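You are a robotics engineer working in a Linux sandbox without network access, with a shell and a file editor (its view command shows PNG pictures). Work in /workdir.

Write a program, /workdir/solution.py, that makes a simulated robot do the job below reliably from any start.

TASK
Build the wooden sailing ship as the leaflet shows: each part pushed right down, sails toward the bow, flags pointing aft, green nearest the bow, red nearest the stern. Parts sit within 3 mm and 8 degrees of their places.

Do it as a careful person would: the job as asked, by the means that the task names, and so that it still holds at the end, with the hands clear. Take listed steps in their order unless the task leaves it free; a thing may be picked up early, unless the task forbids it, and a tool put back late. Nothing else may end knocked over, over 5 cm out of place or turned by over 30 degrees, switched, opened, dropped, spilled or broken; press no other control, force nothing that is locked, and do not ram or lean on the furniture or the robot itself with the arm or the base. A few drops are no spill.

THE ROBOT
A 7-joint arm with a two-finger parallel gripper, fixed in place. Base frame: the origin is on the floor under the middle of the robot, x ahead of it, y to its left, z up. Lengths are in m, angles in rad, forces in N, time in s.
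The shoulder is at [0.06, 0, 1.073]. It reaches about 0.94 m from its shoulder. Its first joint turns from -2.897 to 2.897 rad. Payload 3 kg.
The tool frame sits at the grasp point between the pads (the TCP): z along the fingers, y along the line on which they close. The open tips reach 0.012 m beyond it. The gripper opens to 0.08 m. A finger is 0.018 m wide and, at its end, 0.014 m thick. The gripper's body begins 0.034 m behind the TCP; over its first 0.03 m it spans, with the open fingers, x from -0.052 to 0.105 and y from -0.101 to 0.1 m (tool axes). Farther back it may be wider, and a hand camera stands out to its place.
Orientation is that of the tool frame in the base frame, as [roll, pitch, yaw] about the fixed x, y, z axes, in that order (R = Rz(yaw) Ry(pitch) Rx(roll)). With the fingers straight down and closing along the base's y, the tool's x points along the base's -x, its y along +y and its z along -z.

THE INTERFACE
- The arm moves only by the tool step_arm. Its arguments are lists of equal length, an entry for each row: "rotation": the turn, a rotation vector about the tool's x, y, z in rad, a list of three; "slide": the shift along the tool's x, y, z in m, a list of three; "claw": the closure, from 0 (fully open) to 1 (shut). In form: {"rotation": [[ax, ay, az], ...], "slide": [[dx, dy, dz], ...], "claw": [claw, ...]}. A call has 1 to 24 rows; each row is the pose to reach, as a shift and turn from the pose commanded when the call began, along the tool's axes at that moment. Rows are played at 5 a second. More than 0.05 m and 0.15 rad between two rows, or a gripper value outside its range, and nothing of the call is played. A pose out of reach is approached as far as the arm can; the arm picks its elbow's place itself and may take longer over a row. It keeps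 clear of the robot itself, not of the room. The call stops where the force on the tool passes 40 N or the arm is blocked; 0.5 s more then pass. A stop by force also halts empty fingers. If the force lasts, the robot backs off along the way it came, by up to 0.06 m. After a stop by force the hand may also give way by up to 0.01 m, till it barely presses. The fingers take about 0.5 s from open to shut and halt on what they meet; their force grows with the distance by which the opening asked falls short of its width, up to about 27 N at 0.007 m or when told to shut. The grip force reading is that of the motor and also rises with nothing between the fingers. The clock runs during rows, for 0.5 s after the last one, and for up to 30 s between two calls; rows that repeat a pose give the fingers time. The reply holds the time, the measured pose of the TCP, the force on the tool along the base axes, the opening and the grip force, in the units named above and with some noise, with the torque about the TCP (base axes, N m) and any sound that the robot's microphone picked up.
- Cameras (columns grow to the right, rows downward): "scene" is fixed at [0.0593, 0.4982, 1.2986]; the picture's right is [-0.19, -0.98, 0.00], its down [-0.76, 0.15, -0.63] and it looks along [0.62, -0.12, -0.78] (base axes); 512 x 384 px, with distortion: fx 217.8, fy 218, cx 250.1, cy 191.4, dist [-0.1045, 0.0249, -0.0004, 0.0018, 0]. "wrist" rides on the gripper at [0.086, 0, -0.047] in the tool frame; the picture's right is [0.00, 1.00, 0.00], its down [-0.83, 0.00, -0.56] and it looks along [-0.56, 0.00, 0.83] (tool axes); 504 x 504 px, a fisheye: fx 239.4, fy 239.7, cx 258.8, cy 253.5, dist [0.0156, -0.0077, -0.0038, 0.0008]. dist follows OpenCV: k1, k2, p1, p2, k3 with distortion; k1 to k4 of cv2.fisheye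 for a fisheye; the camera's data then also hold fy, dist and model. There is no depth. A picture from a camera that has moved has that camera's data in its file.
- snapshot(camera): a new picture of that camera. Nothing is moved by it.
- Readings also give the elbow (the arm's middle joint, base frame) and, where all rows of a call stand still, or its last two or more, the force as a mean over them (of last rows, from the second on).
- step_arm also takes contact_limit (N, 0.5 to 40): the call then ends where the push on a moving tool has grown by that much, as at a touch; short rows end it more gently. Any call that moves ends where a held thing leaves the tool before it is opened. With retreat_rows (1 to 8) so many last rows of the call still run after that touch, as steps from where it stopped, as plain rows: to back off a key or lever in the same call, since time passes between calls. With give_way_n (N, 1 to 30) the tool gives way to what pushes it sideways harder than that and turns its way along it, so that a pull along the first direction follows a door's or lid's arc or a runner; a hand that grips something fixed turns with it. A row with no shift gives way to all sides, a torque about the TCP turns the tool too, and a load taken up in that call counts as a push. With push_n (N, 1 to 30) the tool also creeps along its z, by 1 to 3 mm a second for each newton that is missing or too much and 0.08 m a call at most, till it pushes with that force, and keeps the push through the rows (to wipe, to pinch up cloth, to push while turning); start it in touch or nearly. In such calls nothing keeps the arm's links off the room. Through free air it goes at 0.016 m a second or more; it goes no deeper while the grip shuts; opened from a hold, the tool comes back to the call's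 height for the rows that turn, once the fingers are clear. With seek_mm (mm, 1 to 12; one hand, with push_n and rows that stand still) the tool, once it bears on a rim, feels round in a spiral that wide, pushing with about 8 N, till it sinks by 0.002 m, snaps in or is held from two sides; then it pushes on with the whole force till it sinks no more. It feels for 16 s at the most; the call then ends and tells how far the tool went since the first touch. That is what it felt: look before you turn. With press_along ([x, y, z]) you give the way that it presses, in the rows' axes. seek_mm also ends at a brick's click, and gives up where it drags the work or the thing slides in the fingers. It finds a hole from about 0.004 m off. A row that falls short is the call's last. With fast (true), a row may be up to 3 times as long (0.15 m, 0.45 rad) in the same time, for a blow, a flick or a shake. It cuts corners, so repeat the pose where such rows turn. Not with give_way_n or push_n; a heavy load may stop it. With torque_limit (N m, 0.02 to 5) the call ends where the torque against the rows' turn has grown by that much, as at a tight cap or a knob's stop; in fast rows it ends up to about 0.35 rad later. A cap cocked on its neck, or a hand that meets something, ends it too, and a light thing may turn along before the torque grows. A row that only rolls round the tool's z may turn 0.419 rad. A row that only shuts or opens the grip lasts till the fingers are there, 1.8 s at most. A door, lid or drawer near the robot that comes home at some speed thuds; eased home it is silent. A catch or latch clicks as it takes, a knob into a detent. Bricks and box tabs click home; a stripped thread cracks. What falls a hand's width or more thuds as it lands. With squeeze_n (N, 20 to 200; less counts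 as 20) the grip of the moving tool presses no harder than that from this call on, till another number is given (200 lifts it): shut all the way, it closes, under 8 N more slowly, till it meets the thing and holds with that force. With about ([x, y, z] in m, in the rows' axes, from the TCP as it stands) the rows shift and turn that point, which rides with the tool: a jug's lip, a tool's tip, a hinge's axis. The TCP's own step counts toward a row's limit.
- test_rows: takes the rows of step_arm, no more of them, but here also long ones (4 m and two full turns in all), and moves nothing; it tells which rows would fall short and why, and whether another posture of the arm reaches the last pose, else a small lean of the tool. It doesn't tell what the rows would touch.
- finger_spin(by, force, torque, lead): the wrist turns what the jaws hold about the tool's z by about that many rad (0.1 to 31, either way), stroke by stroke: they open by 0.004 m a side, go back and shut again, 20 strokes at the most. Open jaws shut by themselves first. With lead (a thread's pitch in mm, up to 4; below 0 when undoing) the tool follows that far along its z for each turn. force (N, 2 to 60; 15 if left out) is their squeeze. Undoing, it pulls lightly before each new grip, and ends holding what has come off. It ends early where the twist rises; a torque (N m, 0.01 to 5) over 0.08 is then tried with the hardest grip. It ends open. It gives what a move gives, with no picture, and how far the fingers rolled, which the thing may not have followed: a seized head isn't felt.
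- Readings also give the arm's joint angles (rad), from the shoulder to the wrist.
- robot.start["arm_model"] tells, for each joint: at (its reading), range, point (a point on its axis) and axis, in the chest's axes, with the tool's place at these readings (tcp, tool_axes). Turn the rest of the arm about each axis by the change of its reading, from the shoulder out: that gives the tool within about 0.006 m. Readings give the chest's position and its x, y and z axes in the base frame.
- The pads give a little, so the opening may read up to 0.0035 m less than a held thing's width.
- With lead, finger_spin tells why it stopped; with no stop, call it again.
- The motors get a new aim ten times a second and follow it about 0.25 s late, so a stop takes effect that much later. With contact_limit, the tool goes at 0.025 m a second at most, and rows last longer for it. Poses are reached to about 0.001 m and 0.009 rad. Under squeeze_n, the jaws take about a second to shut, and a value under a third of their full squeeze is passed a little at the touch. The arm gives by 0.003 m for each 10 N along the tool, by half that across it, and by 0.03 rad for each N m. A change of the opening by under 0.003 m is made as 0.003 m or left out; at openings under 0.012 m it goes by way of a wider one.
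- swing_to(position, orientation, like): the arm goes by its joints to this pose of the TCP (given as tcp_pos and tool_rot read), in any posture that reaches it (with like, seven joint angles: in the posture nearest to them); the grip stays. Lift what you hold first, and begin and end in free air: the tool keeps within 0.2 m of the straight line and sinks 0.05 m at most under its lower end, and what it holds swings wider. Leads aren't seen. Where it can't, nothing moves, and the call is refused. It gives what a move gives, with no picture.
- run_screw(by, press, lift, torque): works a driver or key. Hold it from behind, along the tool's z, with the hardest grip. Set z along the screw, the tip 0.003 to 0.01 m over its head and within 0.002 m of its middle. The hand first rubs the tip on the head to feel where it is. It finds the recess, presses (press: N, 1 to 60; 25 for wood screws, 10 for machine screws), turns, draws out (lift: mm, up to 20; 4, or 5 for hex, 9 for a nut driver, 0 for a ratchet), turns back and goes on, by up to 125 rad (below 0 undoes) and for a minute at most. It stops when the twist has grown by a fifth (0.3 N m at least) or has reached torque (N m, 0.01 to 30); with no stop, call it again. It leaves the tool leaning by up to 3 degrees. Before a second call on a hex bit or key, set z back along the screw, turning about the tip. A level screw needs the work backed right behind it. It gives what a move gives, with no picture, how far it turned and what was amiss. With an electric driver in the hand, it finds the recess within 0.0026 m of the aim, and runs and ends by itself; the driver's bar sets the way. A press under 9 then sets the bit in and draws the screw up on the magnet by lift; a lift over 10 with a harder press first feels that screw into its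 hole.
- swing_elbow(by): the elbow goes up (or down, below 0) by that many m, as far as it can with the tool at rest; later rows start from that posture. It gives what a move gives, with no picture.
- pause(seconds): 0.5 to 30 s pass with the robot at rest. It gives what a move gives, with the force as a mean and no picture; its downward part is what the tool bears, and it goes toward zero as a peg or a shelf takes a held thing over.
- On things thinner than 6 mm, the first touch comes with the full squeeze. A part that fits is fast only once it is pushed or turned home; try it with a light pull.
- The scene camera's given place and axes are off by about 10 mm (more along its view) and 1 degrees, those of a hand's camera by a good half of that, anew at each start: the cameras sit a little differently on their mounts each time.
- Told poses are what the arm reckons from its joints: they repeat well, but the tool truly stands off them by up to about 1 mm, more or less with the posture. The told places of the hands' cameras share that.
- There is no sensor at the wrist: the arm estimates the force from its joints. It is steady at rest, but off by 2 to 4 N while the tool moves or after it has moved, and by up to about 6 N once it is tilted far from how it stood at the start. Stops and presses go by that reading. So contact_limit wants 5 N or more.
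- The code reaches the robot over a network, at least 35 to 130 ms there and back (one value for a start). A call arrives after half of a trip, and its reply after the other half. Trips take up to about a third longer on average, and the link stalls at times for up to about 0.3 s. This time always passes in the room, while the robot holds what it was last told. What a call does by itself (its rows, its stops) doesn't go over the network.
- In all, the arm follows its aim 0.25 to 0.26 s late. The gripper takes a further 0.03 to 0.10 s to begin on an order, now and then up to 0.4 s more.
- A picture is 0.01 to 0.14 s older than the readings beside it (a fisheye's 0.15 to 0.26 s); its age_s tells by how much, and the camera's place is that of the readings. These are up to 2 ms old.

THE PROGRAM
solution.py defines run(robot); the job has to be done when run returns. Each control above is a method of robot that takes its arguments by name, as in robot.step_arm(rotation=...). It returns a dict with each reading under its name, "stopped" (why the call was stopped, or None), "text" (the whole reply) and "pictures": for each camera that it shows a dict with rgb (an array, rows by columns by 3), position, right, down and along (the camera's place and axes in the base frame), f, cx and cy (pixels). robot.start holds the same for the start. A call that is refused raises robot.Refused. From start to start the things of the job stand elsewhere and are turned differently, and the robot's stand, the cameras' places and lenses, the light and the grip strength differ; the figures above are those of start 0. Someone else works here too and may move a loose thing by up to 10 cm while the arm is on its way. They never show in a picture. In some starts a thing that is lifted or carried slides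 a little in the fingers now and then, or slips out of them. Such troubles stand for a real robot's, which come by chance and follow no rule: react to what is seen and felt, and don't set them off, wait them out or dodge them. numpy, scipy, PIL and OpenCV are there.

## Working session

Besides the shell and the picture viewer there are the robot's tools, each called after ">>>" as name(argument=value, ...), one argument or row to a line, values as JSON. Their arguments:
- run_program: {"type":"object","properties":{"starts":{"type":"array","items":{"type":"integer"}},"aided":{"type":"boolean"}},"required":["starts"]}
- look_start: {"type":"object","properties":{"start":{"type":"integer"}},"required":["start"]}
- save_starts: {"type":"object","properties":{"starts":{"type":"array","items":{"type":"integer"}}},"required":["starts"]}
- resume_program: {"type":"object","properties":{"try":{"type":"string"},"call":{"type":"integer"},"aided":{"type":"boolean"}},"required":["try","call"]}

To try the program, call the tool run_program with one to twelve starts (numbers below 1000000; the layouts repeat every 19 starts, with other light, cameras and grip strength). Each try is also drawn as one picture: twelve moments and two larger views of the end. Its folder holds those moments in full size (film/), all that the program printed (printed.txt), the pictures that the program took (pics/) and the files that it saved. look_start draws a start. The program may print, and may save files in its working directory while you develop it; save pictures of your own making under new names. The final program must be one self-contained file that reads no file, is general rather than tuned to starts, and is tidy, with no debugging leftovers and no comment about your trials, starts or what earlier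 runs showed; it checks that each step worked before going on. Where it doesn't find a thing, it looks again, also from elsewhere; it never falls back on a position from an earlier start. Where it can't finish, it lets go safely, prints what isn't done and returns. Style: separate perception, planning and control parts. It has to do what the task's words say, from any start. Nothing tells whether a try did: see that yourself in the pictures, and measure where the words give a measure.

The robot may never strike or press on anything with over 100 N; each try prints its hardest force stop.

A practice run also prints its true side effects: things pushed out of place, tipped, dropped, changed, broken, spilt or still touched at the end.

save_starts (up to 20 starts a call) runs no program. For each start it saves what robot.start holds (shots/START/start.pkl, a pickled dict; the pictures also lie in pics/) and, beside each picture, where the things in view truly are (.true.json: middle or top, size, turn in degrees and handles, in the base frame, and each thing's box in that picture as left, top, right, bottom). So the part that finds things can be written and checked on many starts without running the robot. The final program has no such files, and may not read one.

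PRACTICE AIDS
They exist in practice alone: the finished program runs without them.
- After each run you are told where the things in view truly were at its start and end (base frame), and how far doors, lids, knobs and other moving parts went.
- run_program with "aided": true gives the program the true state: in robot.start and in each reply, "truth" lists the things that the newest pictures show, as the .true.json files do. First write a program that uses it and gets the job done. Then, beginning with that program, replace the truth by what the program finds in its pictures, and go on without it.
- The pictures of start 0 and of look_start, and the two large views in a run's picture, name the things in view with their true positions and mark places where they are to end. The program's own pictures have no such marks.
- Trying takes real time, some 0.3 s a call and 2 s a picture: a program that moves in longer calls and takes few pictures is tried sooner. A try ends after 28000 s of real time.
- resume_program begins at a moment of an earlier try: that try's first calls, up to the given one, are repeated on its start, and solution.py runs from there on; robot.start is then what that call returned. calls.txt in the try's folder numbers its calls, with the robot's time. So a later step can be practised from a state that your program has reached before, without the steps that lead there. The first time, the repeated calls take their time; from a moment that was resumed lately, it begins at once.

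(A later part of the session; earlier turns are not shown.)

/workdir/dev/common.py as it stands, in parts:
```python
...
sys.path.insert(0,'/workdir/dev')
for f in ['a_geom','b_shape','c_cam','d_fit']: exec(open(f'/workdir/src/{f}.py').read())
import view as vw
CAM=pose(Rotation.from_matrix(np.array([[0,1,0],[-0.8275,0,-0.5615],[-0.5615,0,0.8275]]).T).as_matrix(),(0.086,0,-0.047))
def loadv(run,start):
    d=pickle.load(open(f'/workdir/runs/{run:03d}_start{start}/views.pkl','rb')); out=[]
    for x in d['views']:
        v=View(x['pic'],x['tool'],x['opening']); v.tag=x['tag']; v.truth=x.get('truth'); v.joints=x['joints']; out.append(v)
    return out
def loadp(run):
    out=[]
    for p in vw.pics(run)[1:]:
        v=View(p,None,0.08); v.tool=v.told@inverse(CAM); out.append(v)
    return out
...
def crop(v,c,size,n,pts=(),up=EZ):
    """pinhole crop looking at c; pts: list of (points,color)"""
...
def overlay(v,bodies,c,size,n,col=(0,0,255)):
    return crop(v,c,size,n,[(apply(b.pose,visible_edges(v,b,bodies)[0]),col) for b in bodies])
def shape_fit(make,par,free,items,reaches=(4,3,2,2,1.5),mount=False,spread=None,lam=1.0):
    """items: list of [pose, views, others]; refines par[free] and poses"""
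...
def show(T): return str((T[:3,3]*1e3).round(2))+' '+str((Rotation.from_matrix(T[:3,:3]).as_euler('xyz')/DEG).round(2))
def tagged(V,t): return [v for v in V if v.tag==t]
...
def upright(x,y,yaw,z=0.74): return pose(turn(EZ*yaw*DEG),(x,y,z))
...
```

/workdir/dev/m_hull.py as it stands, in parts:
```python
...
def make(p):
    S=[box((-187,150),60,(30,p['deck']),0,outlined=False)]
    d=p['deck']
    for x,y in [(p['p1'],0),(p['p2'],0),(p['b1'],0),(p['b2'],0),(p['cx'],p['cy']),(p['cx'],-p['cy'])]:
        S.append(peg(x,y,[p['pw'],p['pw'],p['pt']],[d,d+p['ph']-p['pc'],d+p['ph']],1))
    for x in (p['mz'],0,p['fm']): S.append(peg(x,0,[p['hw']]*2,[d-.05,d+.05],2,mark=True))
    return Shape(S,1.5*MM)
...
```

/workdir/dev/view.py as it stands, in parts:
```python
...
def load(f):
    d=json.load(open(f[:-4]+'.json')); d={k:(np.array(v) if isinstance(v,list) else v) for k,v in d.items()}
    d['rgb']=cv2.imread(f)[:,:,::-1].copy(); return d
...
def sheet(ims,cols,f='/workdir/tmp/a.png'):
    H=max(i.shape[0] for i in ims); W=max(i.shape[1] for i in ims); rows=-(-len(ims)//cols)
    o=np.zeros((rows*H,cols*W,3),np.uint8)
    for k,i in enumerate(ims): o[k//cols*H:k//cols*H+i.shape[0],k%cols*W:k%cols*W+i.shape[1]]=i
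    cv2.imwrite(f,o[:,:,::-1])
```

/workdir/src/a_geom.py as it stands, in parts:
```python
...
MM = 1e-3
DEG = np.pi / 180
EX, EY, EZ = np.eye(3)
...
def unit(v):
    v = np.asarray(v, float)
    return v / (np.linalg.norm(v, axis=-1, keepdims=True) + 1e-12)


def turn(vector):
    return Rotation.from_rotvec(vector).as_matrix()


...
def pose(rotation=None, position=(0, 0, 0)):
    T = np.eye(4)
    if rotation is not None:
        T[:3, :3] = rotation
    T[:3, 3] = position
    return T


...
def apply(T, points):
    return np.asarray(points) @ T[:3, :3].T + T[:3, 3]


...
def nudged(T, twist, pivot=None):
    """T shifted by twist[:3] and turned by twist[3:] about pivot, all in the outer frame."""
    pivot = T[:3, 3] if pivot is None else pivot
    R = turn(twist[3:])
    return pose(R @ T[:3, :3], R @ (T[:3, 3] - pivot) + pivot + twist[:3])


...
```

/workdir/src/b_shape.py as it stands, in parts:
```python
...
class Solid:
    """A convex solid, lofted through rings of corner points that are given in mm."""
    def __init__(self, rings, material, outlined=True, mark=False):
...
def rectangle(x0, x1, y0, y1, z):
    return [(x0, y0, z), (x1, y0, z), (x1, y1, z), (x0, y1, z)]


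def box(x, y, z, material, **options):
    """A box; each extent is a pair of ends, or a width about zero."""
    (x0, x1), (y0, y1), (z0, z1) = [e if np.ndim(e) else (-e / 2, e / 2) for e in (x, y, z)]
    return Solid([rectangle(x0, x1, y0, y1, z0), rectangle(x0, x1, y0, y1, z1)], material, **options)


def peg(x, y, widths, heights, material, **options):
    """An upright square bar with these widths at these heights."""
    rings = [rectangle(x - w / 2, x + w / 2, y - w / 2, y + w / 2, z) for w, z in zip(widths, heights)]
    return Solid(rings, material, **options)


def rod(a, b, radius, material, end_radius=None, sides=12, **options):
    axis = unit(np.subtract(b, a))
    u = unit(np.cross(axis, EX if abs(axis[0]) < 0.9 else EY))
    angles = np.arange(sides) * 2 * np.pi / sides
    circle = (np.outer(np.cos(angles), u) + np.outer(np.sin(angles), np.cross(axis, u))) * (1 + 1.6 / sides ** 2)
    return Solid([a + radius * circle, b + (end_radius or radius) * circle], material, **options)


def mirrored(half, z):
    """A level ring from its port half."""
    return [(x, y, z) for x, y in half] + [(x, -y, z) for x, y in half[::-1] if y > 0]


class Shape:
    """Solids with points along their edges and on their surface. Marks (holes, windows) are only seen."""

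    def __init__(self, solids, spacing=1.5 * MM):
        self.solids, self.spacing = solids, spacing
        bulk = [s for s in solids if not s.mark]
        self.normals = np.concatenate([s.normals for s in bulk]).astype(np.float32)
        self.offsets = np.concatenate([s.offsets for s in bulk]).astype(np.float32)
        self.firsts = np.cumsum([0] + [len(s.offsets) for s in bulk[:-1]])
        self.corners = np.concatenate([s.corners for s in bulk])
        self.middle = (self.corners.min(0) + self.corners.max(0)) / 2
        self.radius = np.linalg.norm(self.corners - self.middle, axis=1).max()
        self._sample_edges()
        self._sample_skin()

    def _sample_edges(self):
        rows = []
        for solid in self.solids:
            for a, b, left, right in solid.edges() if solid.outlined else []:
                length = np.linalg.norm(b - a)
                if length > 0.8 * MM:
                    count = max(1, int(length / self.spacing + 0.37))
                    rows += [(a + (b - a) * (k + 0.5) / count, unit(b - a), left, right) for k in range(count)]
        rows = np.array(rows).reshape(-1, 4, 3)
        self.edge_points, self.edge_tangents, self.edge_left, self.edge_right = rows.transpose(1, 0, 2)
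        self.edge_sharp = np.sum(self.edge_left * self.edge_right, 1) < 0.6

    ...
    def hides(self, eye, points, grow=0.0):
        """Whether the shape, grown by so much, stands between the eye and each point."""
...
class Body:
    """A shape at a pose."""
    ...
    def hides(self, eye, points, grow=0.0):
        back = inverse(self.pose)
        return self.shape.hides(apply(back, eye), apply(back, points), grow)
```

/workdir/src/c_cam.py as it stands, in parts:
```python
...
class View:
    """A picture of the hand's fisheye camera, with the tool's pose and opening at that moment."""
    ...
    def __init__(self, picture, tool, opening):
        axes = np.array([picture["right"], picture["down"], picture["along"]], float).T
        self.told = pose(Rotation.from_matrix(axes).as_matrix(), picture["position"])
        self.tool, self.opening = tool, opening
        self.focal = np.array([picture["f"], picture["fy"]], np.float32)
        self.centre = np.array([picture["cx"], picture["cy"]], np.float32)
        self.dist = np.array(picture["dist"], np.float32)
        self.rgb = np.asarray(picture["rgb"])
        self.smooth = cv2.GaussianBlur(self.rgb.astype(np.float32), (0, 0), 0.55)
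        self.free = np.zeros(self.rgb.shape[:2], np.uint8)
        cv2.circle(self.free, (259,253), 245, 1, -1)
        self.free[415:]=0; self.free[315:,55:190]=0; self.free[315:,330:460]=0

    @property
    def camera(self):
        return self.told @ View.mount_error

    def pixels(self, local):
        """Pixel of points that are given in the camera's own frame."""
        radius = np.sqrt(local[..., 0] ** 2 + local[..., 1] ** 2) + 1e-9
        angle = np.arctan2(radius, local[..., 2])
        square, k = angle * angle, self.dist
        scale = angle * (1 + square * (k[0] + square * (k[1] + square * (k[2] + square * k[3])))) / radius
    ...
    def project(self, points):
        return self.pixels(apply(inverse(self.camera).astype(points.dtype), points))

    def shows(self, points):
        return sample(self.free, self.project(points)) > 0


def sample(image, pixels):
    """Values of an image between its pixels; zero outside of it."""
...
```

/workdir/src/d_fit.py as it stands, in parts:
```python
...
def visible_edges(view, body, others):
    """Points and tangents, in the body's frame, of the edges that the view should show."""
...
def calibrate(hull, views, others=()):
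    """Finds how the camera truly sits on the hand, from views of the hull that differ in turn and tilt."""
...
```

View /workdir/tmp/a.png

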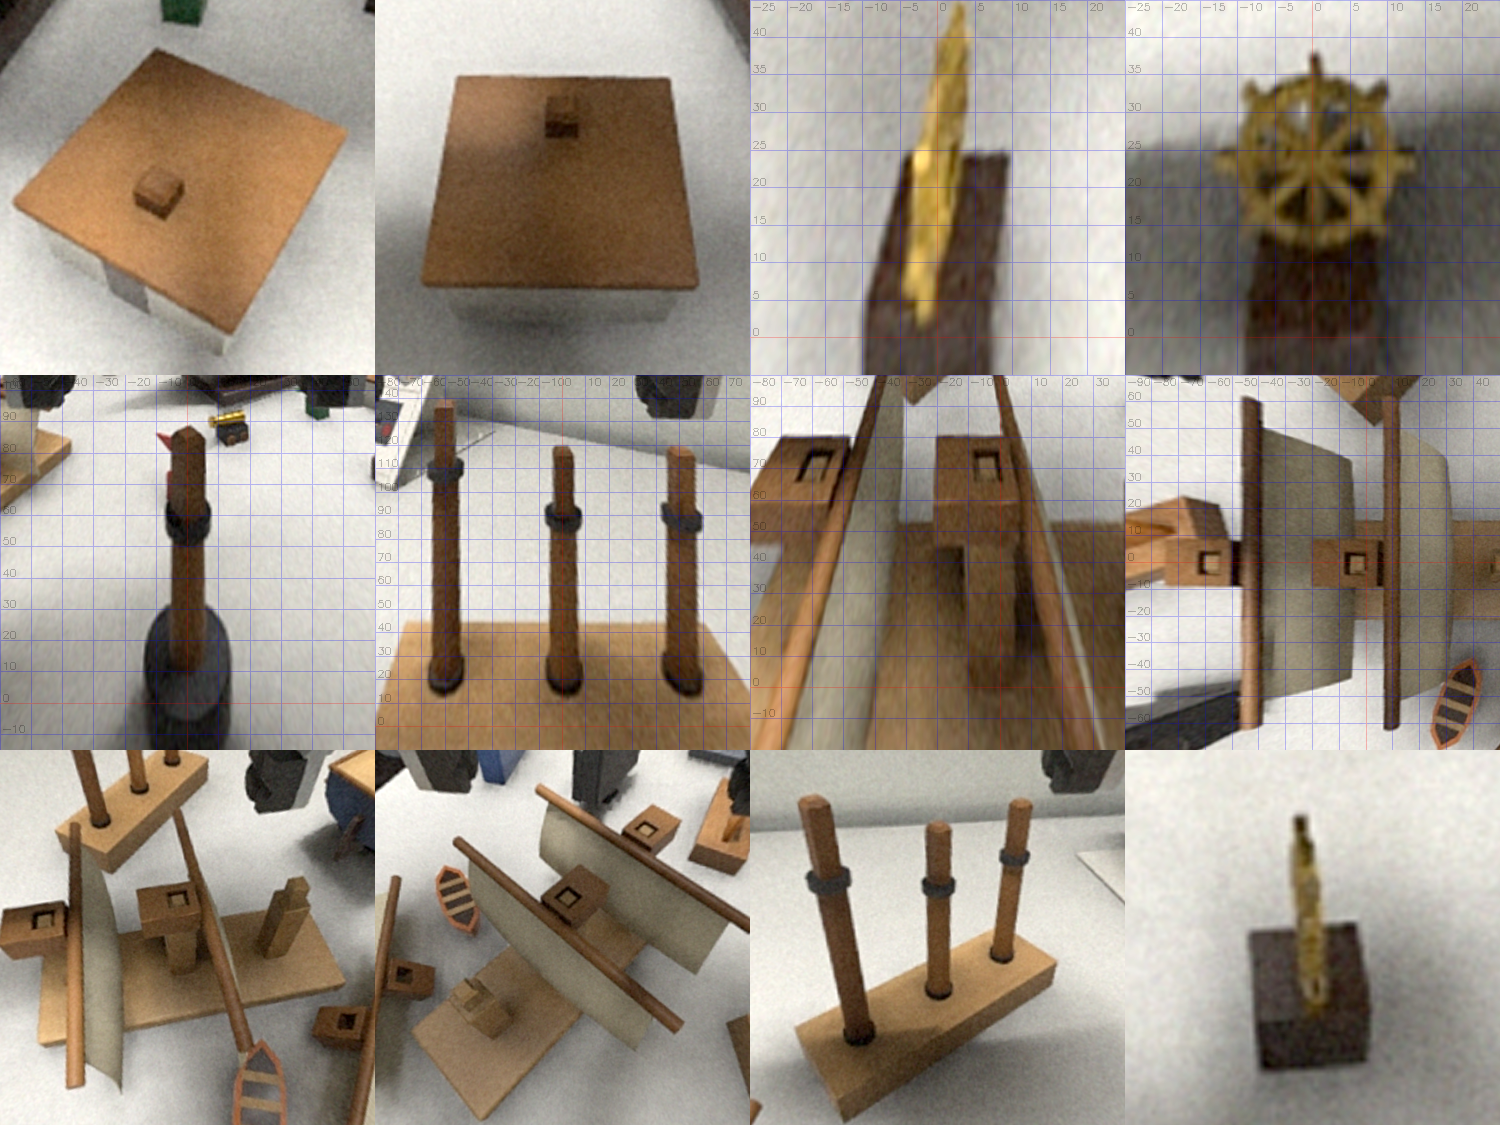

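```bash
cd /workdir/dev; cat > m_parts.py <<'E'
from common import *
cal=pickle.load(open('cal.pkl','rb'))
V=loadp(5)+loadv(9,6); View.mount_error=cal['6'][1]
V=[v for v in V if v.opening>0.079]
def near(c,d=0.2): return [v for v in V if np.linalg.norm(v.camera[:3,3]-c)<d and v.shows(np.array([c]))[0] and v.camera[:3,2]@unit(c-v.camera[:3,3])>0.7]
def cabin(p): return Shape([box(p['wx'],p['wy'],(0,p['h']),0),box(p['rx'],p['ry'],(p['h'],p['t']),1),peg(p['px'],0,[8,8,5.7],[p['t'],p['t']+6,p['t']+8],1)])
def helm(p): return Shape([box(p['wx'],p['wy'],(0,p['h']),0),rod((-1.2,0,p['z']),(1.2,0,p['z']),p['r'],1,sides=16)],1*MM)
def cannon(p): return Shape([box(p['wx'],p['wy'],(0,p['h']),0),rod((0,p['y0'],p['z0']),(0,p['y1'],p['z1']),p['r0'],1,p['r1'])],1*MM)
def flag(p): return Shape([box(p['w'],p['w'],(0,p['h']),0),rod((0,0,p['h']),(0,0,p['t']),p['r'],1,sides=8),Solid([[(-1,y,p['z0']),(-1,y,p['z1']),(p['tx'],y,p['tz'])] for y in (-.4,.4)],0)],1*MM)
def boat(p):
    half=lambda s,t,z: mirrored([(-p['L']*s,0),(-p['x1']*s,p['y1']*t),(-p['x2']*s,p['W']*t),(p['x2']*s,p['W']*t),(p['x1']*s,p['y1']*t),(p['L']*s,0)],z)
    return Shape([Solid([half(p['s'],p['t'],0),half(1,1,p['h'])],0)])
def topmast(p): return Shape([rod((0,0,0),(0,0,p['h']),p['R'],0,sides=16),rod((0,0,p['h']),(0,0,p['c0']),p['r'],1),rod((0,0,p['c0']),(0,0,p['c1']),p['rc'],0),peg(0,0,[p['w'],p['w'],5.7],[p['c1'],p['t']-2,p['t']],1)])
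def mast(p): return Shape([rod((0,0,p['f0']),(0,0,p['f1']),p['R'],0),rod((0,0,p['f1']),(0,0,p['c0']),p['r'],1),rod((0,0,p['c0']),(0,0,p['c1']),p['rc'],0),peg(0,0,[p['w'],p['w'],5.7],[p['c1'],p['t']-2,p['t']],1)])
def sail(p):
    S=[box((p['x0'],p['x1']),p['w'],(0,p['h']),0),peg(0,0,[p['hw']]*2,[p['h']-.05,p['h']+.05],1,mark=True),rod((p['yx'],-p['L'],p['yz']),(p['yx'],p['L'],p['yz']),p['r'],0)]
    ring=lambda x,w,z,b:[(x,-w,z),(x+b*.75,-w/2,z),(x+b,0,z),(x+b*.75,w/2,z),(x,w,z)]
    S.append(Solid([ring(p['a0'],p['w0'],p['yz']-1,p['b0']),ring(p['a1'],p['w1'],(p['yz']+p['z2'])/2,p['b1']),ring(p['a2'],p['w2'],p['z2'],p['b2'])],2))
    return Shape(S,2*MM)
FLAT=[.01,.01,1e-5,1e-5,1e-5,.2]
def go(name,make,par,poses,free=None,spread=FLAT,size=0.06,d=0.2,reaches=(5,4,3,2,2,1.5),n=2):
    it=[[T,near(apply(T,make(par).middle),d),[]] for T in poses]; print(name,[len(i[1]) for i in it])
    shape_fit(make,par,[],it,spread=spread,reaches=(8,6,4)); shape_fit(make,par,free or list(par),it,spread=spread,reaches=reaches,lam=3)
    for i in it: print('   ',show(i[0]))
    B=Body(make(par),it[0][0]); vs=sorted(it[0][1],key=lambda v:np.linalg.norm(v.camera[:3,3]-B.middle))
    return [overlay(v,[B],B.middle,size,300) for v in vs[:n]]
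def up(x,y,yaw,off=(0,0,0),z=0.74): return upright(x,y,yaw,z)@pose(None,np.array(off)*MM)
if __name__=='__main__':
  ims=[]
  ims+=go('cabin',cabin,dict(wx=56,wy=54,h=27,t=30,rx=60,ry=58,px=14),[up(0.551,0.216,78)],size=0.09)
  ims+=go('helm',helm,dict(wx=16,wy=16,h=14,z=25,r=10),[up(0.511,0.099,174)],size=0.05)
  ims+=go('cannon',cannon,dict(wx=14,wy=20,h=13,y0=10,y1=-22,z0=17.5,z1=18,r0=4,r1=3),[up(0.597,0.034,5,(0,6,0)),up(0.778,-0.014,-59,(0,6,0))],size=0.05)
  ims+=go('flag',flag,dict(w=15,h=14,t=36,r=1.5,z0=23,z1=35,tx=-26.5,tz=29),[up(0.575,-0.026,166,(9.5,0,0)),up(0.471,0.147,113,(9.5,0,0))],size=0.06)
  ims+=go('boat',boat,dict(L=29,x1=20,y1=8,x2=8,W=11,s=0.8,t=0.7,h=16),[up(0.577,0.519,-37)],size=0.07)
  ims+=go('topmast',topmast,dict(h=17,R=10,c0=56,c1=61,r=4.5,rc=6.5,w=8,t=87),[up(0.498,-0.06,-96),up(0.473,-0.153,113)],size=0.1)
  ims+=go('mast',mast,dict(f0=13,f1=16,R=6.5,r=5,c0=84,c1=88,rc=7,w=8,t=112),[up(0.815,0.472,-59,z=0.747),up(0.841,0.429,-59,z=0.747)],size=0.13)
  ims+=go('ssail',sail,dict(x0=-18,x1=9,w=18,h=12,hw=9,yx=12,yz=7,L=48,r=3,a0=13,w0=40,b0=1,a1=15,w1=42,b1=7,a2=14,w2=42,z2=-31,b2=5),[up(0.613,-0.161,-128,(-2.5,0,0),z=0.789),up(0.647,-0.117,-128,(-2.5,0,0),z=0.789),up(0.579,-0.204,-128,(-2.5,0,0),z=0.789)],size=0.11,spread=[.01,.01,.0003,.03,.03,.2],n=3)
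  ims+=go('lsail',sail,dict(x0=-18,x1=9,w=18,h=12,hw=9,yx=12,yz=7,L=64,r=3,a0=13,w0=56,b0=1,a1=15,w1=58,b1=7,a2=14,w2=58,z2=-41,b2=5),[up(0.656,0.512,-107,(-2.5,0,0),z=0.799),up(0.672,0.565,-107,(-2.5,0,0),z=0.799)],size=0.14,spread=[.01,.01,.0003,.03,.03,.2],n=3)
  vw.sheet(ims,5)
E
python3 m_parts.py | grep -v "support [0-9.]* $"
```

```text
cabin [6]
rms 0.42 support 0.64 wx=56.00(0.18) wy=53.18(0.13) h=26.58(0.11) t=29.87(0.05) rx=59.52(0.08) ry=57.26(0.07) px=12.06(0.09)
    [550.81 215.52 739.91] [ 0.   -0.   78.06]
helm [6]
rms 0.43 support 0.64 wx=15.62(0.13) wy=15.55(0.14) h=13.85(0.14) z=25.37(0.11) r=10.09(0.08)
    [510.12  98.39 740.02] [  0.    -0.   173.78]
cannon [3, 0]
rms 0.42 support 0.72 wx=15.85(0.18) wy=21.52(0.22) h=12.16(0.26) y0=10.61(0.25) y1=-20.31(0.29) z0=16.20(0.33) z1=17.59(0.34) r0=3.87(0.13) r1=3.45(0.15)
    [595.73  37.98 739.99] [-0.    0.    5.87]
    [783.14 -10.91 740.  ] [  0.   0. -59.]
flag [5, 6]
rms 0.37 support 0.75 w=14.66(0.06) h=15.60(0.09) t=35.66(0.20) r=1.68(0.05) z0=18.92(0.24) z1=35.64(0.16) tx=-27.30(0.36) tz=27.60(0.14)
    [565.17 -24.11 740.02] [  0.    -0.   165.92]
    [466.28 155.89 740.  ] [  0.    -0.   114.83]
boat [5]
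rms 0.32 support 0.74 L=29.23(0.19) x1=19.97(0.31) y1=8.38(0.19) x2=8.66(0.47) W=11.08(0.09) s=0.84(0.01) t=0.86(0.01) h=16.66(0.12)
    [576.22 518.52 740.  ] [ -0.     0.   -36.97]
topmast [5, 2]
rms 0.44 support 0.69 h=17.85(0.13) R=13.50(0.05) c0=57.89(0.16) c1=62.12(0.12) r=5.40(0.05) rc=7.36(0.07) w=7.97(0.08) t=87.09(0.09)
    [497.64 -60.08 740.02] [  0.    -0.   -97.93]
    [ 473.35 -152.73  740.01] [  0.    -0.   114.54]
mast [3, 2]
rms 0.35 support 0.73 f0=16.42(0.29) f1=16.69(0.23) R=8.54(0.14) r=5.83(0.06) c0=83.41(0.41) c1=86.02(0.21) rc=7.47(0.13) w=7.91(0.10) t=112.02(0.12)
    [814.79 471.48 746.99] [ -0.    -0.   -61.38]
    [840.06 428.55 747.  ] [ -0.   -0.  -61.9]
ssail [4, 4, 4]
rms 0.32 support 0.76 x0=-16.83(0.08) x1=7.88(0.09) w=17.65(0.07) h=12.19(0.12) hw=8.80(0.08) yx=11.02(0.06) yz=7.27(0.13) L=47.75(0.06) r=2.95(0.02) a0=13.13(0.22) w0=40.02(0.20) b0=0.88(0.24) a1=15.37(0.15) w1=43.43(0.22) b1=7.93(0.15) a2=16.56(0.22) w2=45.88(0.21) z2=-31.32(0.26) b2=3.81(0.24)
    [ 614.46 -157.79  788.67] [ 4.000e-02 -3.000e-02 -1.278e+02]
    [ 648.21 -114.34  788.73] [   0.13    0.53 -127.84]
    [ 580.83 -201.26  788.64] [   0.17   -0.29 -127.81]
lsail [4, 3]
rms 0.32 support 0.68 x0=-16.85(0.14) x1=8.01(0.12) w=17.80(0.13) h=11.74(0.20) hw=8.67(0.13) yx=10.97(0.11) yz=6.77(0.20) L=63.61(0.11) r=2.92(0.02) a0=11.75(0.54) w0=54.92(0.58) b0=1.11(0.56) a1=17.01(0.37) w1=58.27(0.57) b1=5.39(0.42) a2=17.07(0.34) w2=62.03(0.54) z2=-39.34(0.30) b2=3.77(0.17)
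    [656.88 515.71 799.2 ] [   0.11   -0.46 -107.  ]
    [673.02 568.16 799.13] [   0.18   -0.52 -107.14]
```

View /workdir/tmp/a.png

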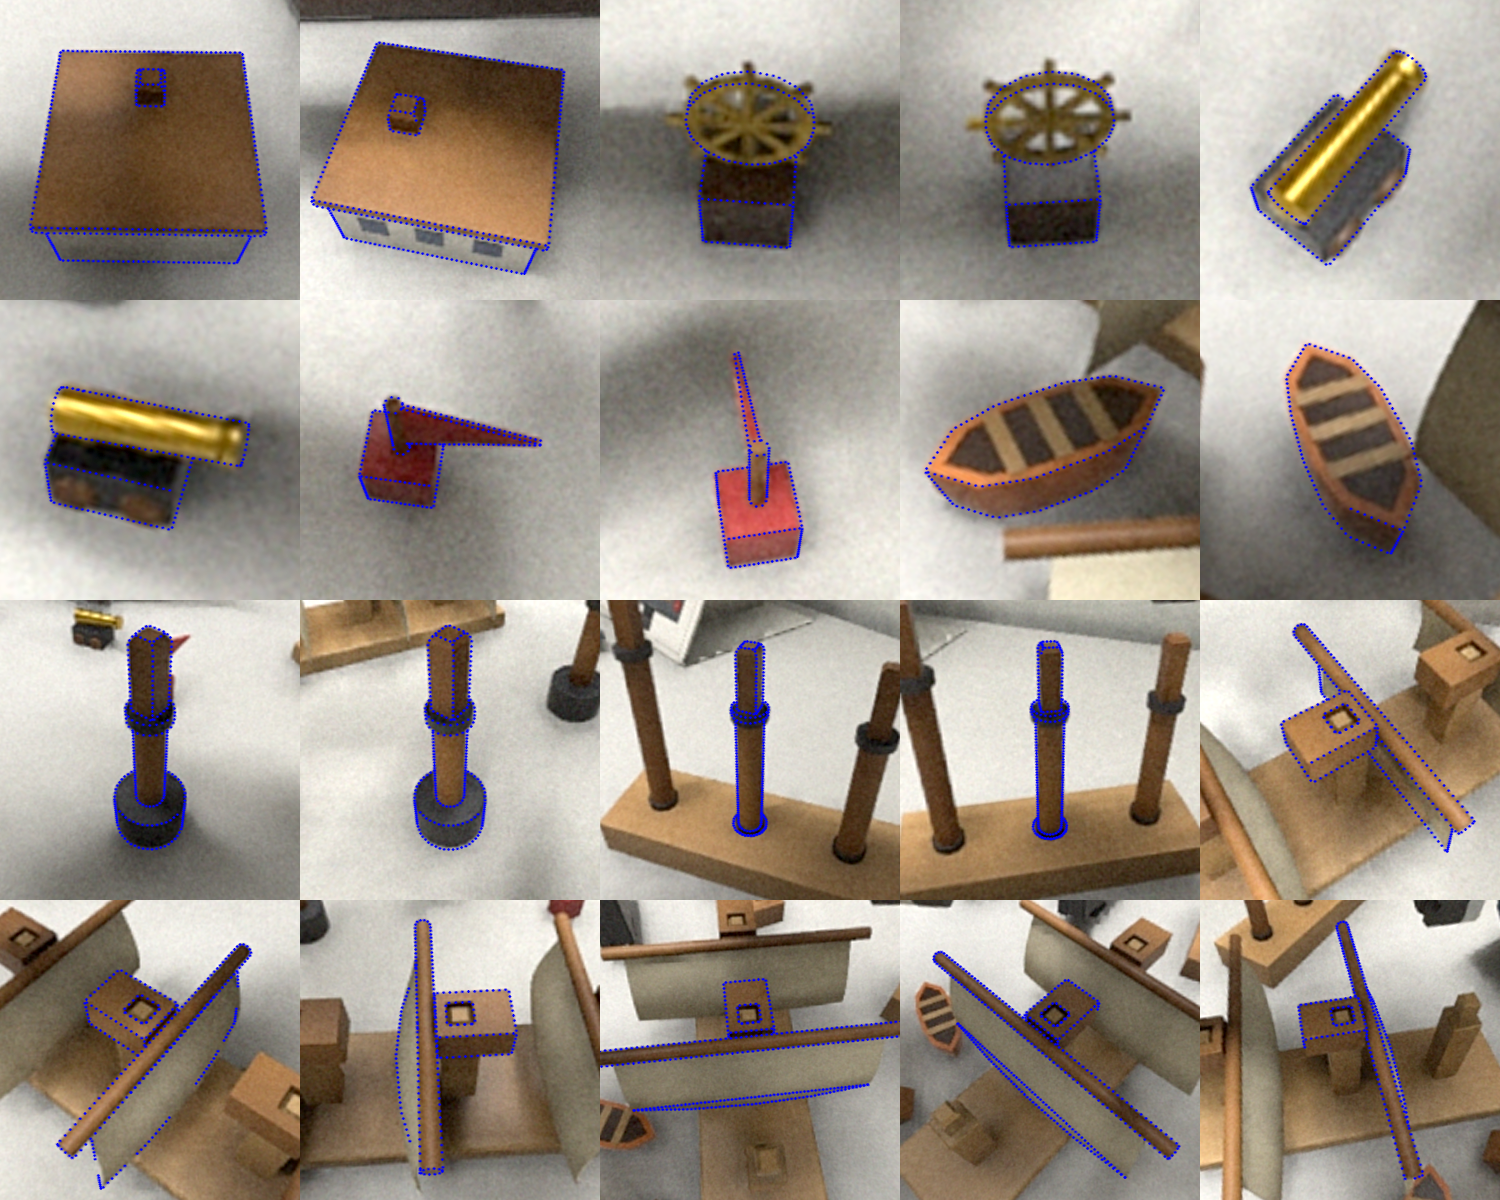

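```bash
cd /workdir; python3 - <<'E'
s=open('src/b_shape.py').read()
s=s.replace('''    def __init__(self, solids, spacing=1.5 * MM):
        self.solids, self.spacing = solids, spacing
''','''    def __init__(self, solids, spacing=1.5 * MM, hems=()):
        self.solids, self.spacing = solids, spacing
''').replace("self._sample_edges()","self._sample_edges(hems)").replace('''    def _sample_edges(self):
        rows = []
        for solid in self.solids:
            for a, b, left, right in solid.edges() if solid.outlined else []:
                length = np.linalg.norm(b - a)
                if length > 0.8 * MM:
                    count = max(1, int(length / self.spacing + 0.37))
                    rows += [(a + (b - a) * (k + 0.5) / count, unit(b - a), left, right) for k in range(count)]
''','''    def _sample_edges(self, hems):
        edges = [edge for solid in self.solids if solid.outlined for edge in solid.edges()]
        edges += [(a, b, EZ, -EZ) for hem in hems for a, b in itertools.pairwise(np.array(hem) * MM)]
        rows = []
        for a, b, left, right in edges:
            length = np.linalg.norm(b - a)
            if length > 0.8 * MM:
                count = max(1, int(length / self.spacing + 0.37))
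                rows += [(a + (b - a) * (k + 0.5) / count, unit(b - a), left, right) for k in range(count)]
''').replace('''Marks (holes, windows) are only seen."""''','''
    
    Marks (holes, windows) are only seen and hide nothing; hems are further lines that show as edges.
    """''').replace("surface. \n    \n","surface.\n\n")
open('src/b_shape.py','w').write(s)
E
cd dev; cat > m2.py <<'E'
from m_parts import *
def sail2(p):
    L=p['L']
    def c(t,v): return (p['a0']+p['a1']*t+p['a2']*t*t+(1-v*v)*(p['b0']*t+p['b1']*t*t),v*(p['w0']+p['w1']*t),p['z0']+t*(p['z1']-p['z0']))
    S=[box((-17,8),18,(0,12),0),peg(0,0,[8.8]*2,[11.95,12.05],1,mark=True),rod((11,-L,p['yz']),(11,L,p['yz']),3,0)]
    for t0,t1 in ((0,.45),(.45,.98)):
        for v0,v1 in ((-.98,-.4),(-.4,.4),(.4,.98)):
            q=np.array([c(t0,v0),c(t0,v1),c(t1,v1),c(t1,v0)]); S.append(Solid([q-EX*.4,q+EX*.4],2,outlined=False))
    hem=[c(t,-1) for t in (0.08,.3,.55,.8)]+[c(1,v) for v in np.linspace(-1,1,7)]+[c(t,1) for t in (.8,.55,.3,0.08)]
    return Shape(S,2*MM,[hem])
def srack(p):
    S=[box(p['L'],p['W'],(0,p['h']),0)]
    for x in (-55,0,55): S+=[peg(x+p['o'],0,[p['pw']]*2,[p['h'],p['ph']],0),peg(x+p['o'],0,[p['nw']]*2,[p['ph'],p['nh']],0)]
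    return Shape(S,3*MM)
def mrack(p): return Shape([box(p['L'],p['W'],(0,p['h']),0)],3*MM)
def rail(p):
    half=[(p['xs'],p['y0']),(-150,p['y1']),(-95,p['y2']),(-20,p['y3']),(50,p['y4']),(100,p['y5']),(140,p['y6']),(170,p['y7']),(p['xb'],1.5)]
    top=np.array(mirrored(half,p['zr'])); low=top*(0.97,0.93,0)+(0,0,45)
    hem=np.array(mirrored(half,p['zr'])+[(*half[0],p['zr'])])
    S=[Solid([low,top*(0.995,0.99,0)+(0,0,70)],0,outlined=False),box((p['b0'],p['b1']),p['bw'],(0,p['bh']),0),rod((p['s0'],0,p['sz0']),(p['s1'],0,p['sz1']),p['sr'],0,p['sr1'])]
    d=70
    for x,y in [(p['p1'],0),(p['p2'],0),(-58,0),(-38,0),(52,24),(52,-24)]: S.append(peg(x,y,[8,8,5.7],[d,d+6,d+8],1))
    for x in (-95,0,100): S.append(peg(x,0,[8.2]*2,[d-.05,d+.05],2,mark=True))
    return Shape(S,3*MM,[hem])
if __name__=='__main__':
  ims=[]; sp=[.01,.01,.001,.03,.03,.2]
  P=lambda x,y,z,yaw: upright(x*MM,y*MM,yaw,z*MM)
  ss=[P(614.46,-157.79,788.67,-127.8),P(648.21,-114.34,788.7,-127.8),P(580.83,-201.26,788.6,-127.8)]
  ls=[P(656.88,515.71,799.2,-107),P(673.02,568.16,799.1,-107)]
  ps=dict(L=48,yz=7,a0=12,a1=9,a2=-5,b0=20,b1=-16,w0=40,w1=6,z0=6,z1=-31); pl=dict(L=64,yz=7,a0=12,a1=9,a2=-5,b0=20,b1=-16,w0=55,w1=7,z0=6,z1=-41)
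  fr=['yz','a0','a1','a2','b1','w0','w1','z1']
  ims+=go('ssail',sail2,ps,ss,fr,size=0.11,spread=sp,n=2)
  R=turn(EZ*-146*DEG)@turn(EY*-51*DEG); F=pose(R,np.array([0.567,0.449,0.747])-R@[0.0035,0,-0.0145])
  ims+=go('lsail',sail2,pl,[F]+ls,fr,size=0.14,spread=[.01,.01,.003,.05,.05,.2],n=3)
  def go2(name,make,par,T,oth,size,d=0.25):
    it=[[T,near(apply(T,make(par).middle),d),oth]]; print(name)
    shape_fit(make,par,list(par),it,spread=FLAT,reaches=(12,10,8,6,5,4,3,2,2),lam=.5); print(show(it[0][0]))
    B=Body(make(par),it[0][0]); vs=sorted(it[0][1],key=lambda v:np.linalg.norm(v.camera[:3,3]-B.middle))
    return [crop(v,B.middle,size,300,[(apply(B.pose,visible_edges(v,B,oth)[0]),(0,0,255))]) for v in vs[:3]]
  ims+=go2('srack',srack,dict(L=150,W=50,h=8,o=0,pw=13,ph=49,nw=7,nh=59),P(614.46,-157.79,740,-127.8),[Body(sail2(ps),T) for T in ss],0.17)
  ims+=go2('lrack',srack,dict(L=150,W=50,h=8,o=0,pw=13,ph=59,nw=7,nh=69),P(656.88,515.71,740,-107),[Body(sail2(pl),T) for T in ls],0.17)
  ims+=go2('mrack',mrack,dict(L=140,W=36,h=23),P(814.8,471.5,740,-59),[],0.17)[:2]
  ph=dict(xs=-190,y0=34,y1=40.5,y2=44.5,y3=47,y4=46,y5=41,y6=31.5,y7=19,xb=200,zr=72,b0=-125,b1=135,bw=80,bh=10,s0=165,sz0=73,s1=250,sz1=97,sr=3.5,sr1=3,p1=-176,p2=-144)
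  ims+=go2('hull',rail,ph,cal['6'][0],[],0.4,0.33)[:2]
  vw.sheet(ims,5)
E
python3 m2.py | grep -v "support [0-9.]* $"
```

```text
ssail [4, 4, 4]
rms 0.32 support 0.79 yz=7.02(0.08) a0=12.09(0.19) a1=11.28(0.44) a2=-5.83(0.38) b1=-16.47(0.21) w0=40.35(0.13) w1=5.09(0.25) z1=-29.34(0.24)
    [ 614.47 -157.79  788.86] [ 1.0000e-01  3.0000e-02 -1.2781e+02]
    [ 648.17 -114.42  788.84] [ 1.0000e-02 -1.3000e-01 -1.2779e+02]
    [ 580.83 -201.27  788.85] [ 9.0000e-02 -3.3000e-01 -1.2781e+02]
lsail [4, 4, 3]
rms 0.34 support 0.71 yz=7.07(0.08) a0=12.06(0.20) a1=11.69(0.44) a2=-5.96(0.39) b1=-17.10(0.23) w0=54.98(0.12) w1=6.84(0.23) z1=-38.16(0.21)
    [578.02 456.07 753.87] [   0.21  -51.25 -146.62]
    [656.91 515.79 798.87] [   0.13   -0.18 -106.99]
    [673.01 568.28 798.75] [ 9.000e-02 -3.900e-01 -1.071e+02]
srack
rms 0.41 support 0.69 L=145.09(0.86) W=58.95(0.11) h=11.24(0.13) o=-0.71(0.46) pw=13.24(0.13) ph=48.96(1.41) nw=7.00(1.41) nh=59.00(1.41)
[ 614.21 -158.44  740.02] [   0.    -0.  -127.8]
lrack
rms 0.38 support 0.71 L=146.00(0.28) W=59.46(0.08) h=10.70(0.11) o=6.89(0.15) pw=13.50(0.07) ph=57.32(0.15) nw=7.62(0.12) nh=67.92(0.18)
[659.04 522.36 740.03] [   0.     -0.   -107.13]
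mrack
rms 0.24 support 0.88 L=149.76(0.21) W=49.72(0.15) h=21.40(0.13)
[815.15 471.49 740.  ] [  0.    -0.   -59.35]
hull
rms 0.40 support 0.84 xs=-191.29(0.08) y0=35.10(0.10) y1=41.44(0.06) y2=46.28(0.04) y3=48.68(0.04) y4=47.60(0.05) y5=42.62(0.06) y6=33.90(0.08) y7=16.95(0.11) xb=205.50(0.43) zr=71.36(0.04) b0=-125.73(0.55) b1=139.89(0.17) bw=87.11(0.09) bh=13.63(0.12) s0=164.92(0.19) sz0=71.40(0.22) s1=245.33(0.24) sz1=97.74(0.15) sr=4.00(0.07) sr1=2.56(0.08) p1=-177.12(0.16) p2=-141.98(0.16)
[674.02 196.35 739.89] [-7.000e-02  4.000e-02 -8.906e+01]
```

View /workdir/tmp/a.png

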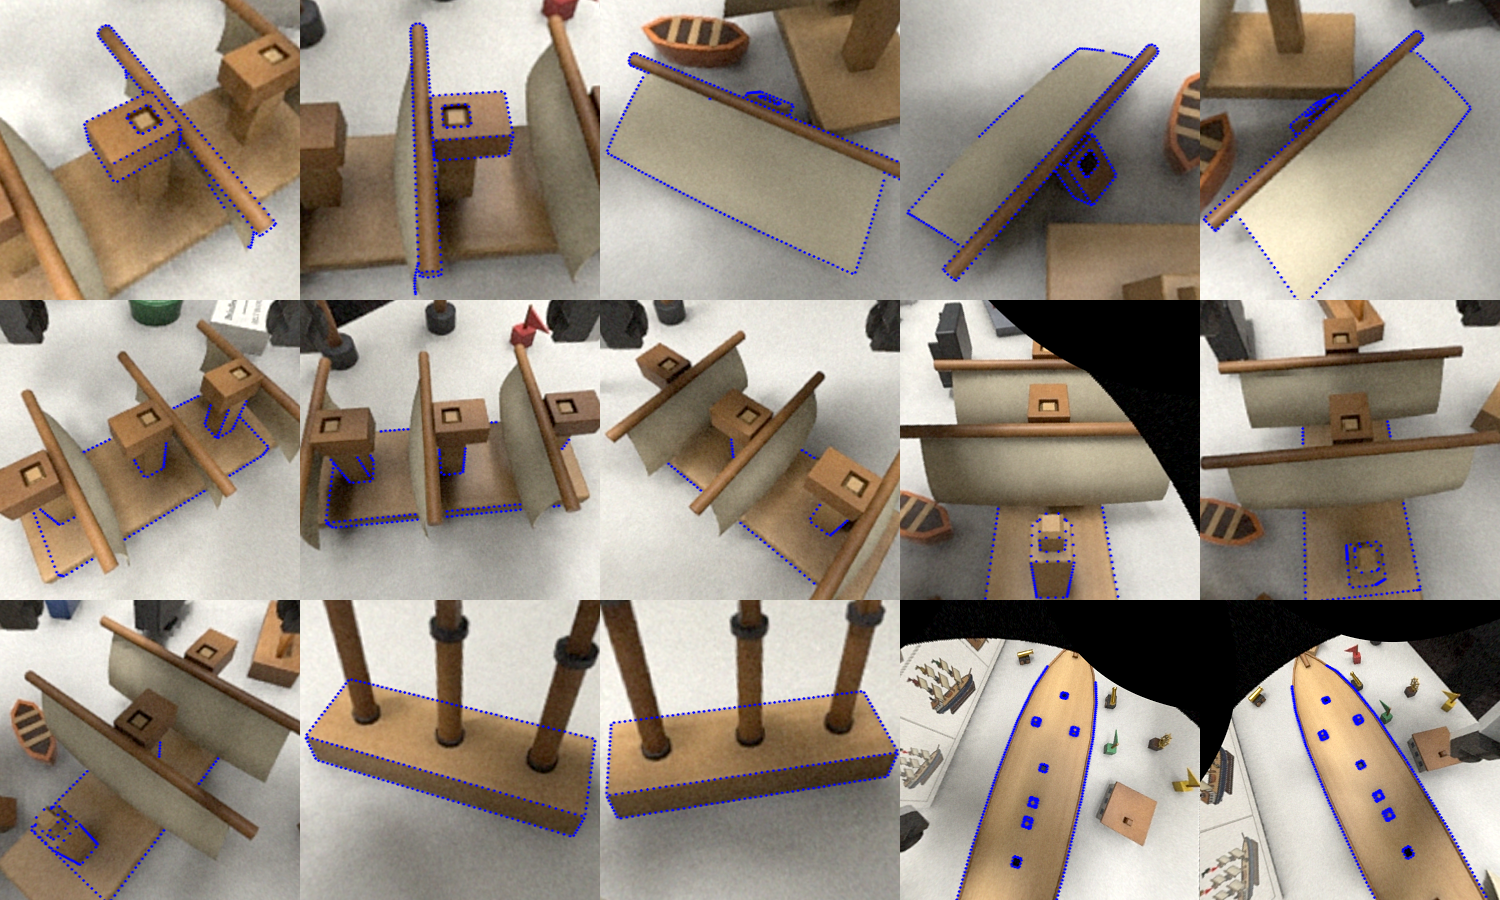

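```bash
cd /workdir
cat > src/b2_parts.py <<'E'
# =============================================================================
# The kit and the hand (mm). A part's origin is the foot of its socket or tenon, its x points to the bow.
# =============================================================================

BENCH, PINE, TEAK, ROOF, CLOTH, DARK, BRASS, RED, GREEN, YELLOW, WALL = range(11)
DECK = 70
MAST_X = (100, 0, -95)
RAIL = [(-191.3, 35.1), (-150, 41.4), (-95, 46.3), (-20, 48.7), (50, 47.6), (100, 42.6), (140, 33.5), (170, 20), (202, 1.5)]


def stud(x, y, foot, top, material=TEAK):
    """The kit's square peg with its bevelled end."""
    return peg(x, y, (8, 8, 5.7), (foot, top - 2, top), material)


def hole(x, width, z):
    return peg(x, 0, (width, width), (z - 0.05, z + 0.05), DARK, mark=True)


def hull_shape():
    deck = np.array(mirrored(RAIL, DECK)) * (0.995, 0.98, 1)
    plank = deck - 0.5 * EZ
    solids = [Solid([deck * (0.85, 0.4, 0.3), deck * (0.97, 0.93, 0.65), plank], DARK, outlined=False),
              Solid([plank, deck], PINE, outlined=False),
              box((-126, 136), 86, (0, 12), DARK, outlined=False),
              box((-110, 120), 30, (12, 25), DARK, outlined=False),
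              rod((165, 0, 71.5), (245.5, 0, 97.7), 4, TEAK, 2.6)]
    solids += [stud(x, y, DECK, DECK + 8) for x, y in ((-170, 0), (-138, 0), (-58, 0), (-38, 0), (52, 24), (52, -24))]
    solids += [hole(x, 8.2, DECK) for x in MAST_X]
    rail = mirrored(RAIL, DECK + 1.4)
    return Shape(solids, 3 * MM, [rail + rail[:1]])


def cabin_shape():
    return Shape([box(56, 53.6, (0, 26.6), WALL), box(59.6, 57.5, (26.6, 30), ROOF), stud(12, 0, 30, 38)], 2 * MM)


def boat_shape():
    half = [(-29.2, 0), (-20, 8.3), (-8.6, 11), (8.6, 11), (20, 8.3), (29.2, 0)]
    rim = np.array(mirrored(half, 16.7))
    wells = [box((x - 3, x + 3), 14, (16.65, 16.75), DARK, mark=True, outlined=False) for x in (-17, -5.5, 5.5, 17)]
    return Shape([Solid([rim * (0.84, 0.86, 0), rim], ROOF), *wells])


def helm_shape():
    spokes = 9.5 * np.exp(1j * np.arange(9) * np.pi / 4)
    wheel = [rod((0, a.real, 25.4 + a.imag), (0, b.real, 25.4 + b.imag), 1.2, BRASS, sides=4, outlined=False)
             for a, b in [*itertools.pairwise(spokes), *zip(1.26 * spokes[:4], 1.26 * spokes[4:8])]]
    rim = [(0, 10.5 * np.sin(a), 25.4 + 10.5 * np.cos(a)) for a in np.linspace(-2.4, 2.4, 13)]
    return Shape([box(15.7, 15.7, (0, 13.9), DARK), *wheel], MM, [rim])


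def cannon_shape():
    return Shape([box(15.6, 21.6, (0, 12.1), DARK), rod((0, 10.6, 16.2), (0, -20.5, 17.6), 3.9, BRASS, 3.4)], MM)


def mast_shape(length):
    collar = length - 26
    return Shape([peg(0, 0, (5.7, 8, 8), (0, 2, 14), TEAK), rod((0, 0, 14), (0, 0, 16.5), 7.6, DARK),
                  rod((0, 0, 16.5), (0, 0, collar - 4), 5.9, TEAK), rod((0, 0, collar - 4), (0, 0, collar), 7.6, DARK),
                  stud(0, 0, collar, length)])


def topmast_shape():
    return Shape([rod((0, 0, 0), (0, 0, 17.9), 13.6, DARK, sides=16), rod((0, 0, 17.9), (0, 0, 58), 5.4, TEAK),
                  rod((0, 0, 58), (0, 0, 62), 7.4, DARK), stud(0, 0, 62, 87)])


def sail_shape(yard, head, foot, drop):
    def cloth(down, across):
        belly = (1 - across ** 2) * (20 * down - 16.8 * down ** 2)
        return 12.1 + 11.5 * down - 5.9 * down ** 2 + belly, across * (head + down * (foot - head)), 6 - down * (6 + drop)

    solids = [box((-16.9, 7.9), 17.8, (0, 12), TEAK), hole(0, 8.8, 12), hole(0, 8.8, 0),
              rod((11, -yard, 7), (11, yard, 7), 2.95, TEAK)]
    for (top, low), (left, right) in itertools.product(((0, 0.45), (0.45, 0.98)), ((-0.98, -0.4), (-0.4, 0.4), (0.4, 0.98))):
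        patch = np.array([cloth(top, left), cloth(top, right), cloth(low, right), cloth(low, left)])
        solids.append(Solid([patch - 0.4 * EX, patch + 0.4 * EX], CLOTH, outlined=False))
    side = (0.08, 0.3, 0.55, 0.8)
    hem = [cloth(d, -1) for d in side] + [cloth(1, a) for a in np.linspace(-1, 1, 7)] + [cloth(d, 1) for d in side[::-1]]
    return Shape(solids, 2 * MM, [hem])


def flag_shape(colour):
    pennant = Solid([[(-1, y, 19), (-1, y, 35.6), (-27.2, y, 27.5)] for y in (-0.4, 0.4)], colour)
    return Shape([box(14.7, 14.7, (0, 15.7), colour), rod((0, 0, 15.7), (0, 0, 35.8), 1.6, TEAK, sides=8), pennant], MM)


def sail_rack_shape(seat):
    posts = [box((x - 6.8, x + 6.8), 13.6, (11, seat), PINE) for x in (-55, 0, 55)]
    pins = [box((x - 3.8, x + 3.8), 7.6, (seat, seat + 10), PINE) for x in (-55, 0, 55)]
    return Shape([box(164, 59.5, (0, 11), PINE), *posts, *pins], 3 * MM)


def finger_shape():
    """The finger on the tool's +y side; the face of its pad is at y = 0."""
    return Shape([box(17.8, (0, 13.6), (-8, 9.6), DARK),
                  Solid([rectangle(-9, 9, 7, 14, -6.5), rectangle(-10.5, 10.5, 15, 25.5, -23)], WALL),
                  box(21, (10, 25.5), (-36, -23), WALL)])


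def palm_shape():
    """The gripper's body, its camera and the wrist's last link."""
    return Shape([Solid([rectangle(-21, 21, -102, 102, -34), rectangle(-32, 32, -104, 104, -108)], WALL),
                  box((-53, -25), 36, (-82, -45), DARK), box((74, 108), 36, (-84, -44), DARK),
                  Solid([rectangle(74, 80, -8, 8, -62), rectangle(25, 80, -8, 8, -100)], DARK),
                  rod((0, 0, -108), (0, 0, -165), 46, WALL), box(66, (-95, 98), (-152, -108), WALL)], 10 * MM)


FINGER = finger_shape()
PALM = palm_shape()
PALM_FRONT = Shape(PALM.solids[:1], 20 * MM)


def fingers_at(tool, opening):
    return [Body(FINGER, tool @ pose(turn(EZ * side)) @ pose(None, EY * opening / 2)) for side in (0, np.pi)]


E
python3 - <<'E'
s=open('/workdir/src/c_cam.py').read()
a=s.index("        self.free = np.zeros"); b=s.index("\n    @property")
s=s[:a]+"        self.hand = fingers_at(tool, opening) + [Body(PALM_FRONT, tool)]\n"+s[b:]
s=s.replace("        return sample(self.free, self.project(points)) > 0",'''        """Whether points are inside the picture and not behind the hand."""
        pixels = self.project(points)
        shown = np.linalg.norm(pixels - self.centre, axis=1) < 1.05 * self.focal[0]
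        shown &= (pixels > 4).all(1) & (pixels < np.array(self.rgb.shape[1::-1]) - 5).all(1)
        for body in self.hand:
            shown &= ~body.hides(self.camera[:3, 3], points, 0.8 * MM)
        return shown''')
open('/workdir/src/c_cam.py','w').write(s)
E
sed -i "s/'b_shape',/'b_shape','b2_parts',/" dev/common.py
cd dev; cat > t.py <<'E'
from common import *
cal=pickle.load(open('cal.pkl','rb')); H=hull_shape(); ims=[]
for key,V in [('8_3',loadv(8,3)),('8_9',loadv(8,9)),('6',loadv(9,6))]:
    T0=cal[key][0].copy(); T0[2,3]=0.74; C=tagged(V,'calib'); rng=np.random.default_rng(0)
    for k in range(3):
        View.mount_error=np.eye(4); h=Body(H,nudged(T0,np.r_[rng.normal(0,0.003,2),0,0,0,rng.normal(0,0.015)])); t=time.time()
        print(key,round(calibrate(h,C),2),show(h.pose),show(View.mount_error),round(time.time()-t,1))
    cal[key]=(h.pose,View.mount_error)
    # fingers in told-camera-derived tool frame
    FF=Shape([Solid([np.array(r)/MM*(1,s,1)+(0,s*40,0) for r in so.corners.reshape(-1,4,3)],0) for so in FINGER.solids[:1] for s in (1,-1)],MM)
    vs=[]
    for v in V:
        if v.opening>0.079:
            w=View.__new__(View); w.__dict__.update(v.__dict__); w.told=CAM.copy(); w.hand=[]; vs.append(w)
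    f=Body(FF,np.eye(4)); print('   fingers',round(fit(f,vs,spread=[.003]*3+[.002]*3),2),show(f.pose))
    ims.append(crop(vs[3],np.array([0,0.04,0]),0.06,400,[(apply(f.pose,visible_edges(vs[3],f,[])[0]),(0,0,255))],up=-EZ))
r=np.linalg.norm(np.argwhere(V[3].rgb.max(2)>60)[:,::-1]-V[3].centre,axis=1); print(r.max()/V[3].focal[0])
pickle.dump(cal,open('cal.pkl','wb')); vw.sheet(ims,3)
E
python3 t.py
```

```text
8_3 0.9 [647.57 178.93 739.96] [ -0.16  -0.13 -90.15] [-0.96 -0.88 -1.24] [-0.39 -0.07 -0.41] 0.6
8_3 0.9 [647.57 178.93 739.95] [ -0.16  -0.13 -90.15] [-0.96 -0.88 -1.24] [-0.39 -0.07 -0.41] 0.8
8_3 0.9 [647.57 178.93 739.95] [ -0.16  -0.13 -90.15] [-0.96 -0.88 -1.24] [-0.39 -0.07 -0.41] 0.8
   fingers 0.38 [1.01 0.11 0.12] [-0.02  0.03  0.03]
8_9 0.88 [487.27 535.82 739.64] [-2.6000e-01 -1.4000e-01  1.4561e+02] [3.3  0.73 0.32] [ 0.12 -0.15 -0.01] 0.5
8_9 0.88 [487.27 535.82 739.64] [-2.6000e-01 -1.4000e-01  1.4561e+02] [3.3  0.73 0.32] [ 0.13 -0.15 -0.01] 0.5
8_9 0.88 [487.28 535.82 739.64] [-2.6000e-01 -1.4000e-01  1.4561e+02] [3.29 0.73 0.32] [ 0.12 -0.15 -0.01] 0.5
   fingers 0.35 [0.7  0.41 0.19] [0.09 0.06 0.08]
6 0.88 [674.11 196.12 740.62] [-3.000e-02 -7.000e-02 -8.902e+01] [0.89 4.02 0.41] [ 0.25 -0.2  -0.54] 0.5
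6 0.88 [674.11 196.11 740.62] [-3.000e-02 -7.000e-02 -8.902e+01] [0.89 4.02 0.41] [ 0.25 -0.2  -0.54] 0.8
6 0.88 [674.11 196.11 740.62] [-2.000e-02 -7.000e-02 -8.902e+01] [0.89 4.02 0.41] [ 0.25 -0.2  -0.54] 0.6
   fingers 0.35 [ 0.85  0.27 -0.38] [ 0.    0.02 -0.16]
1.126025826001437
```

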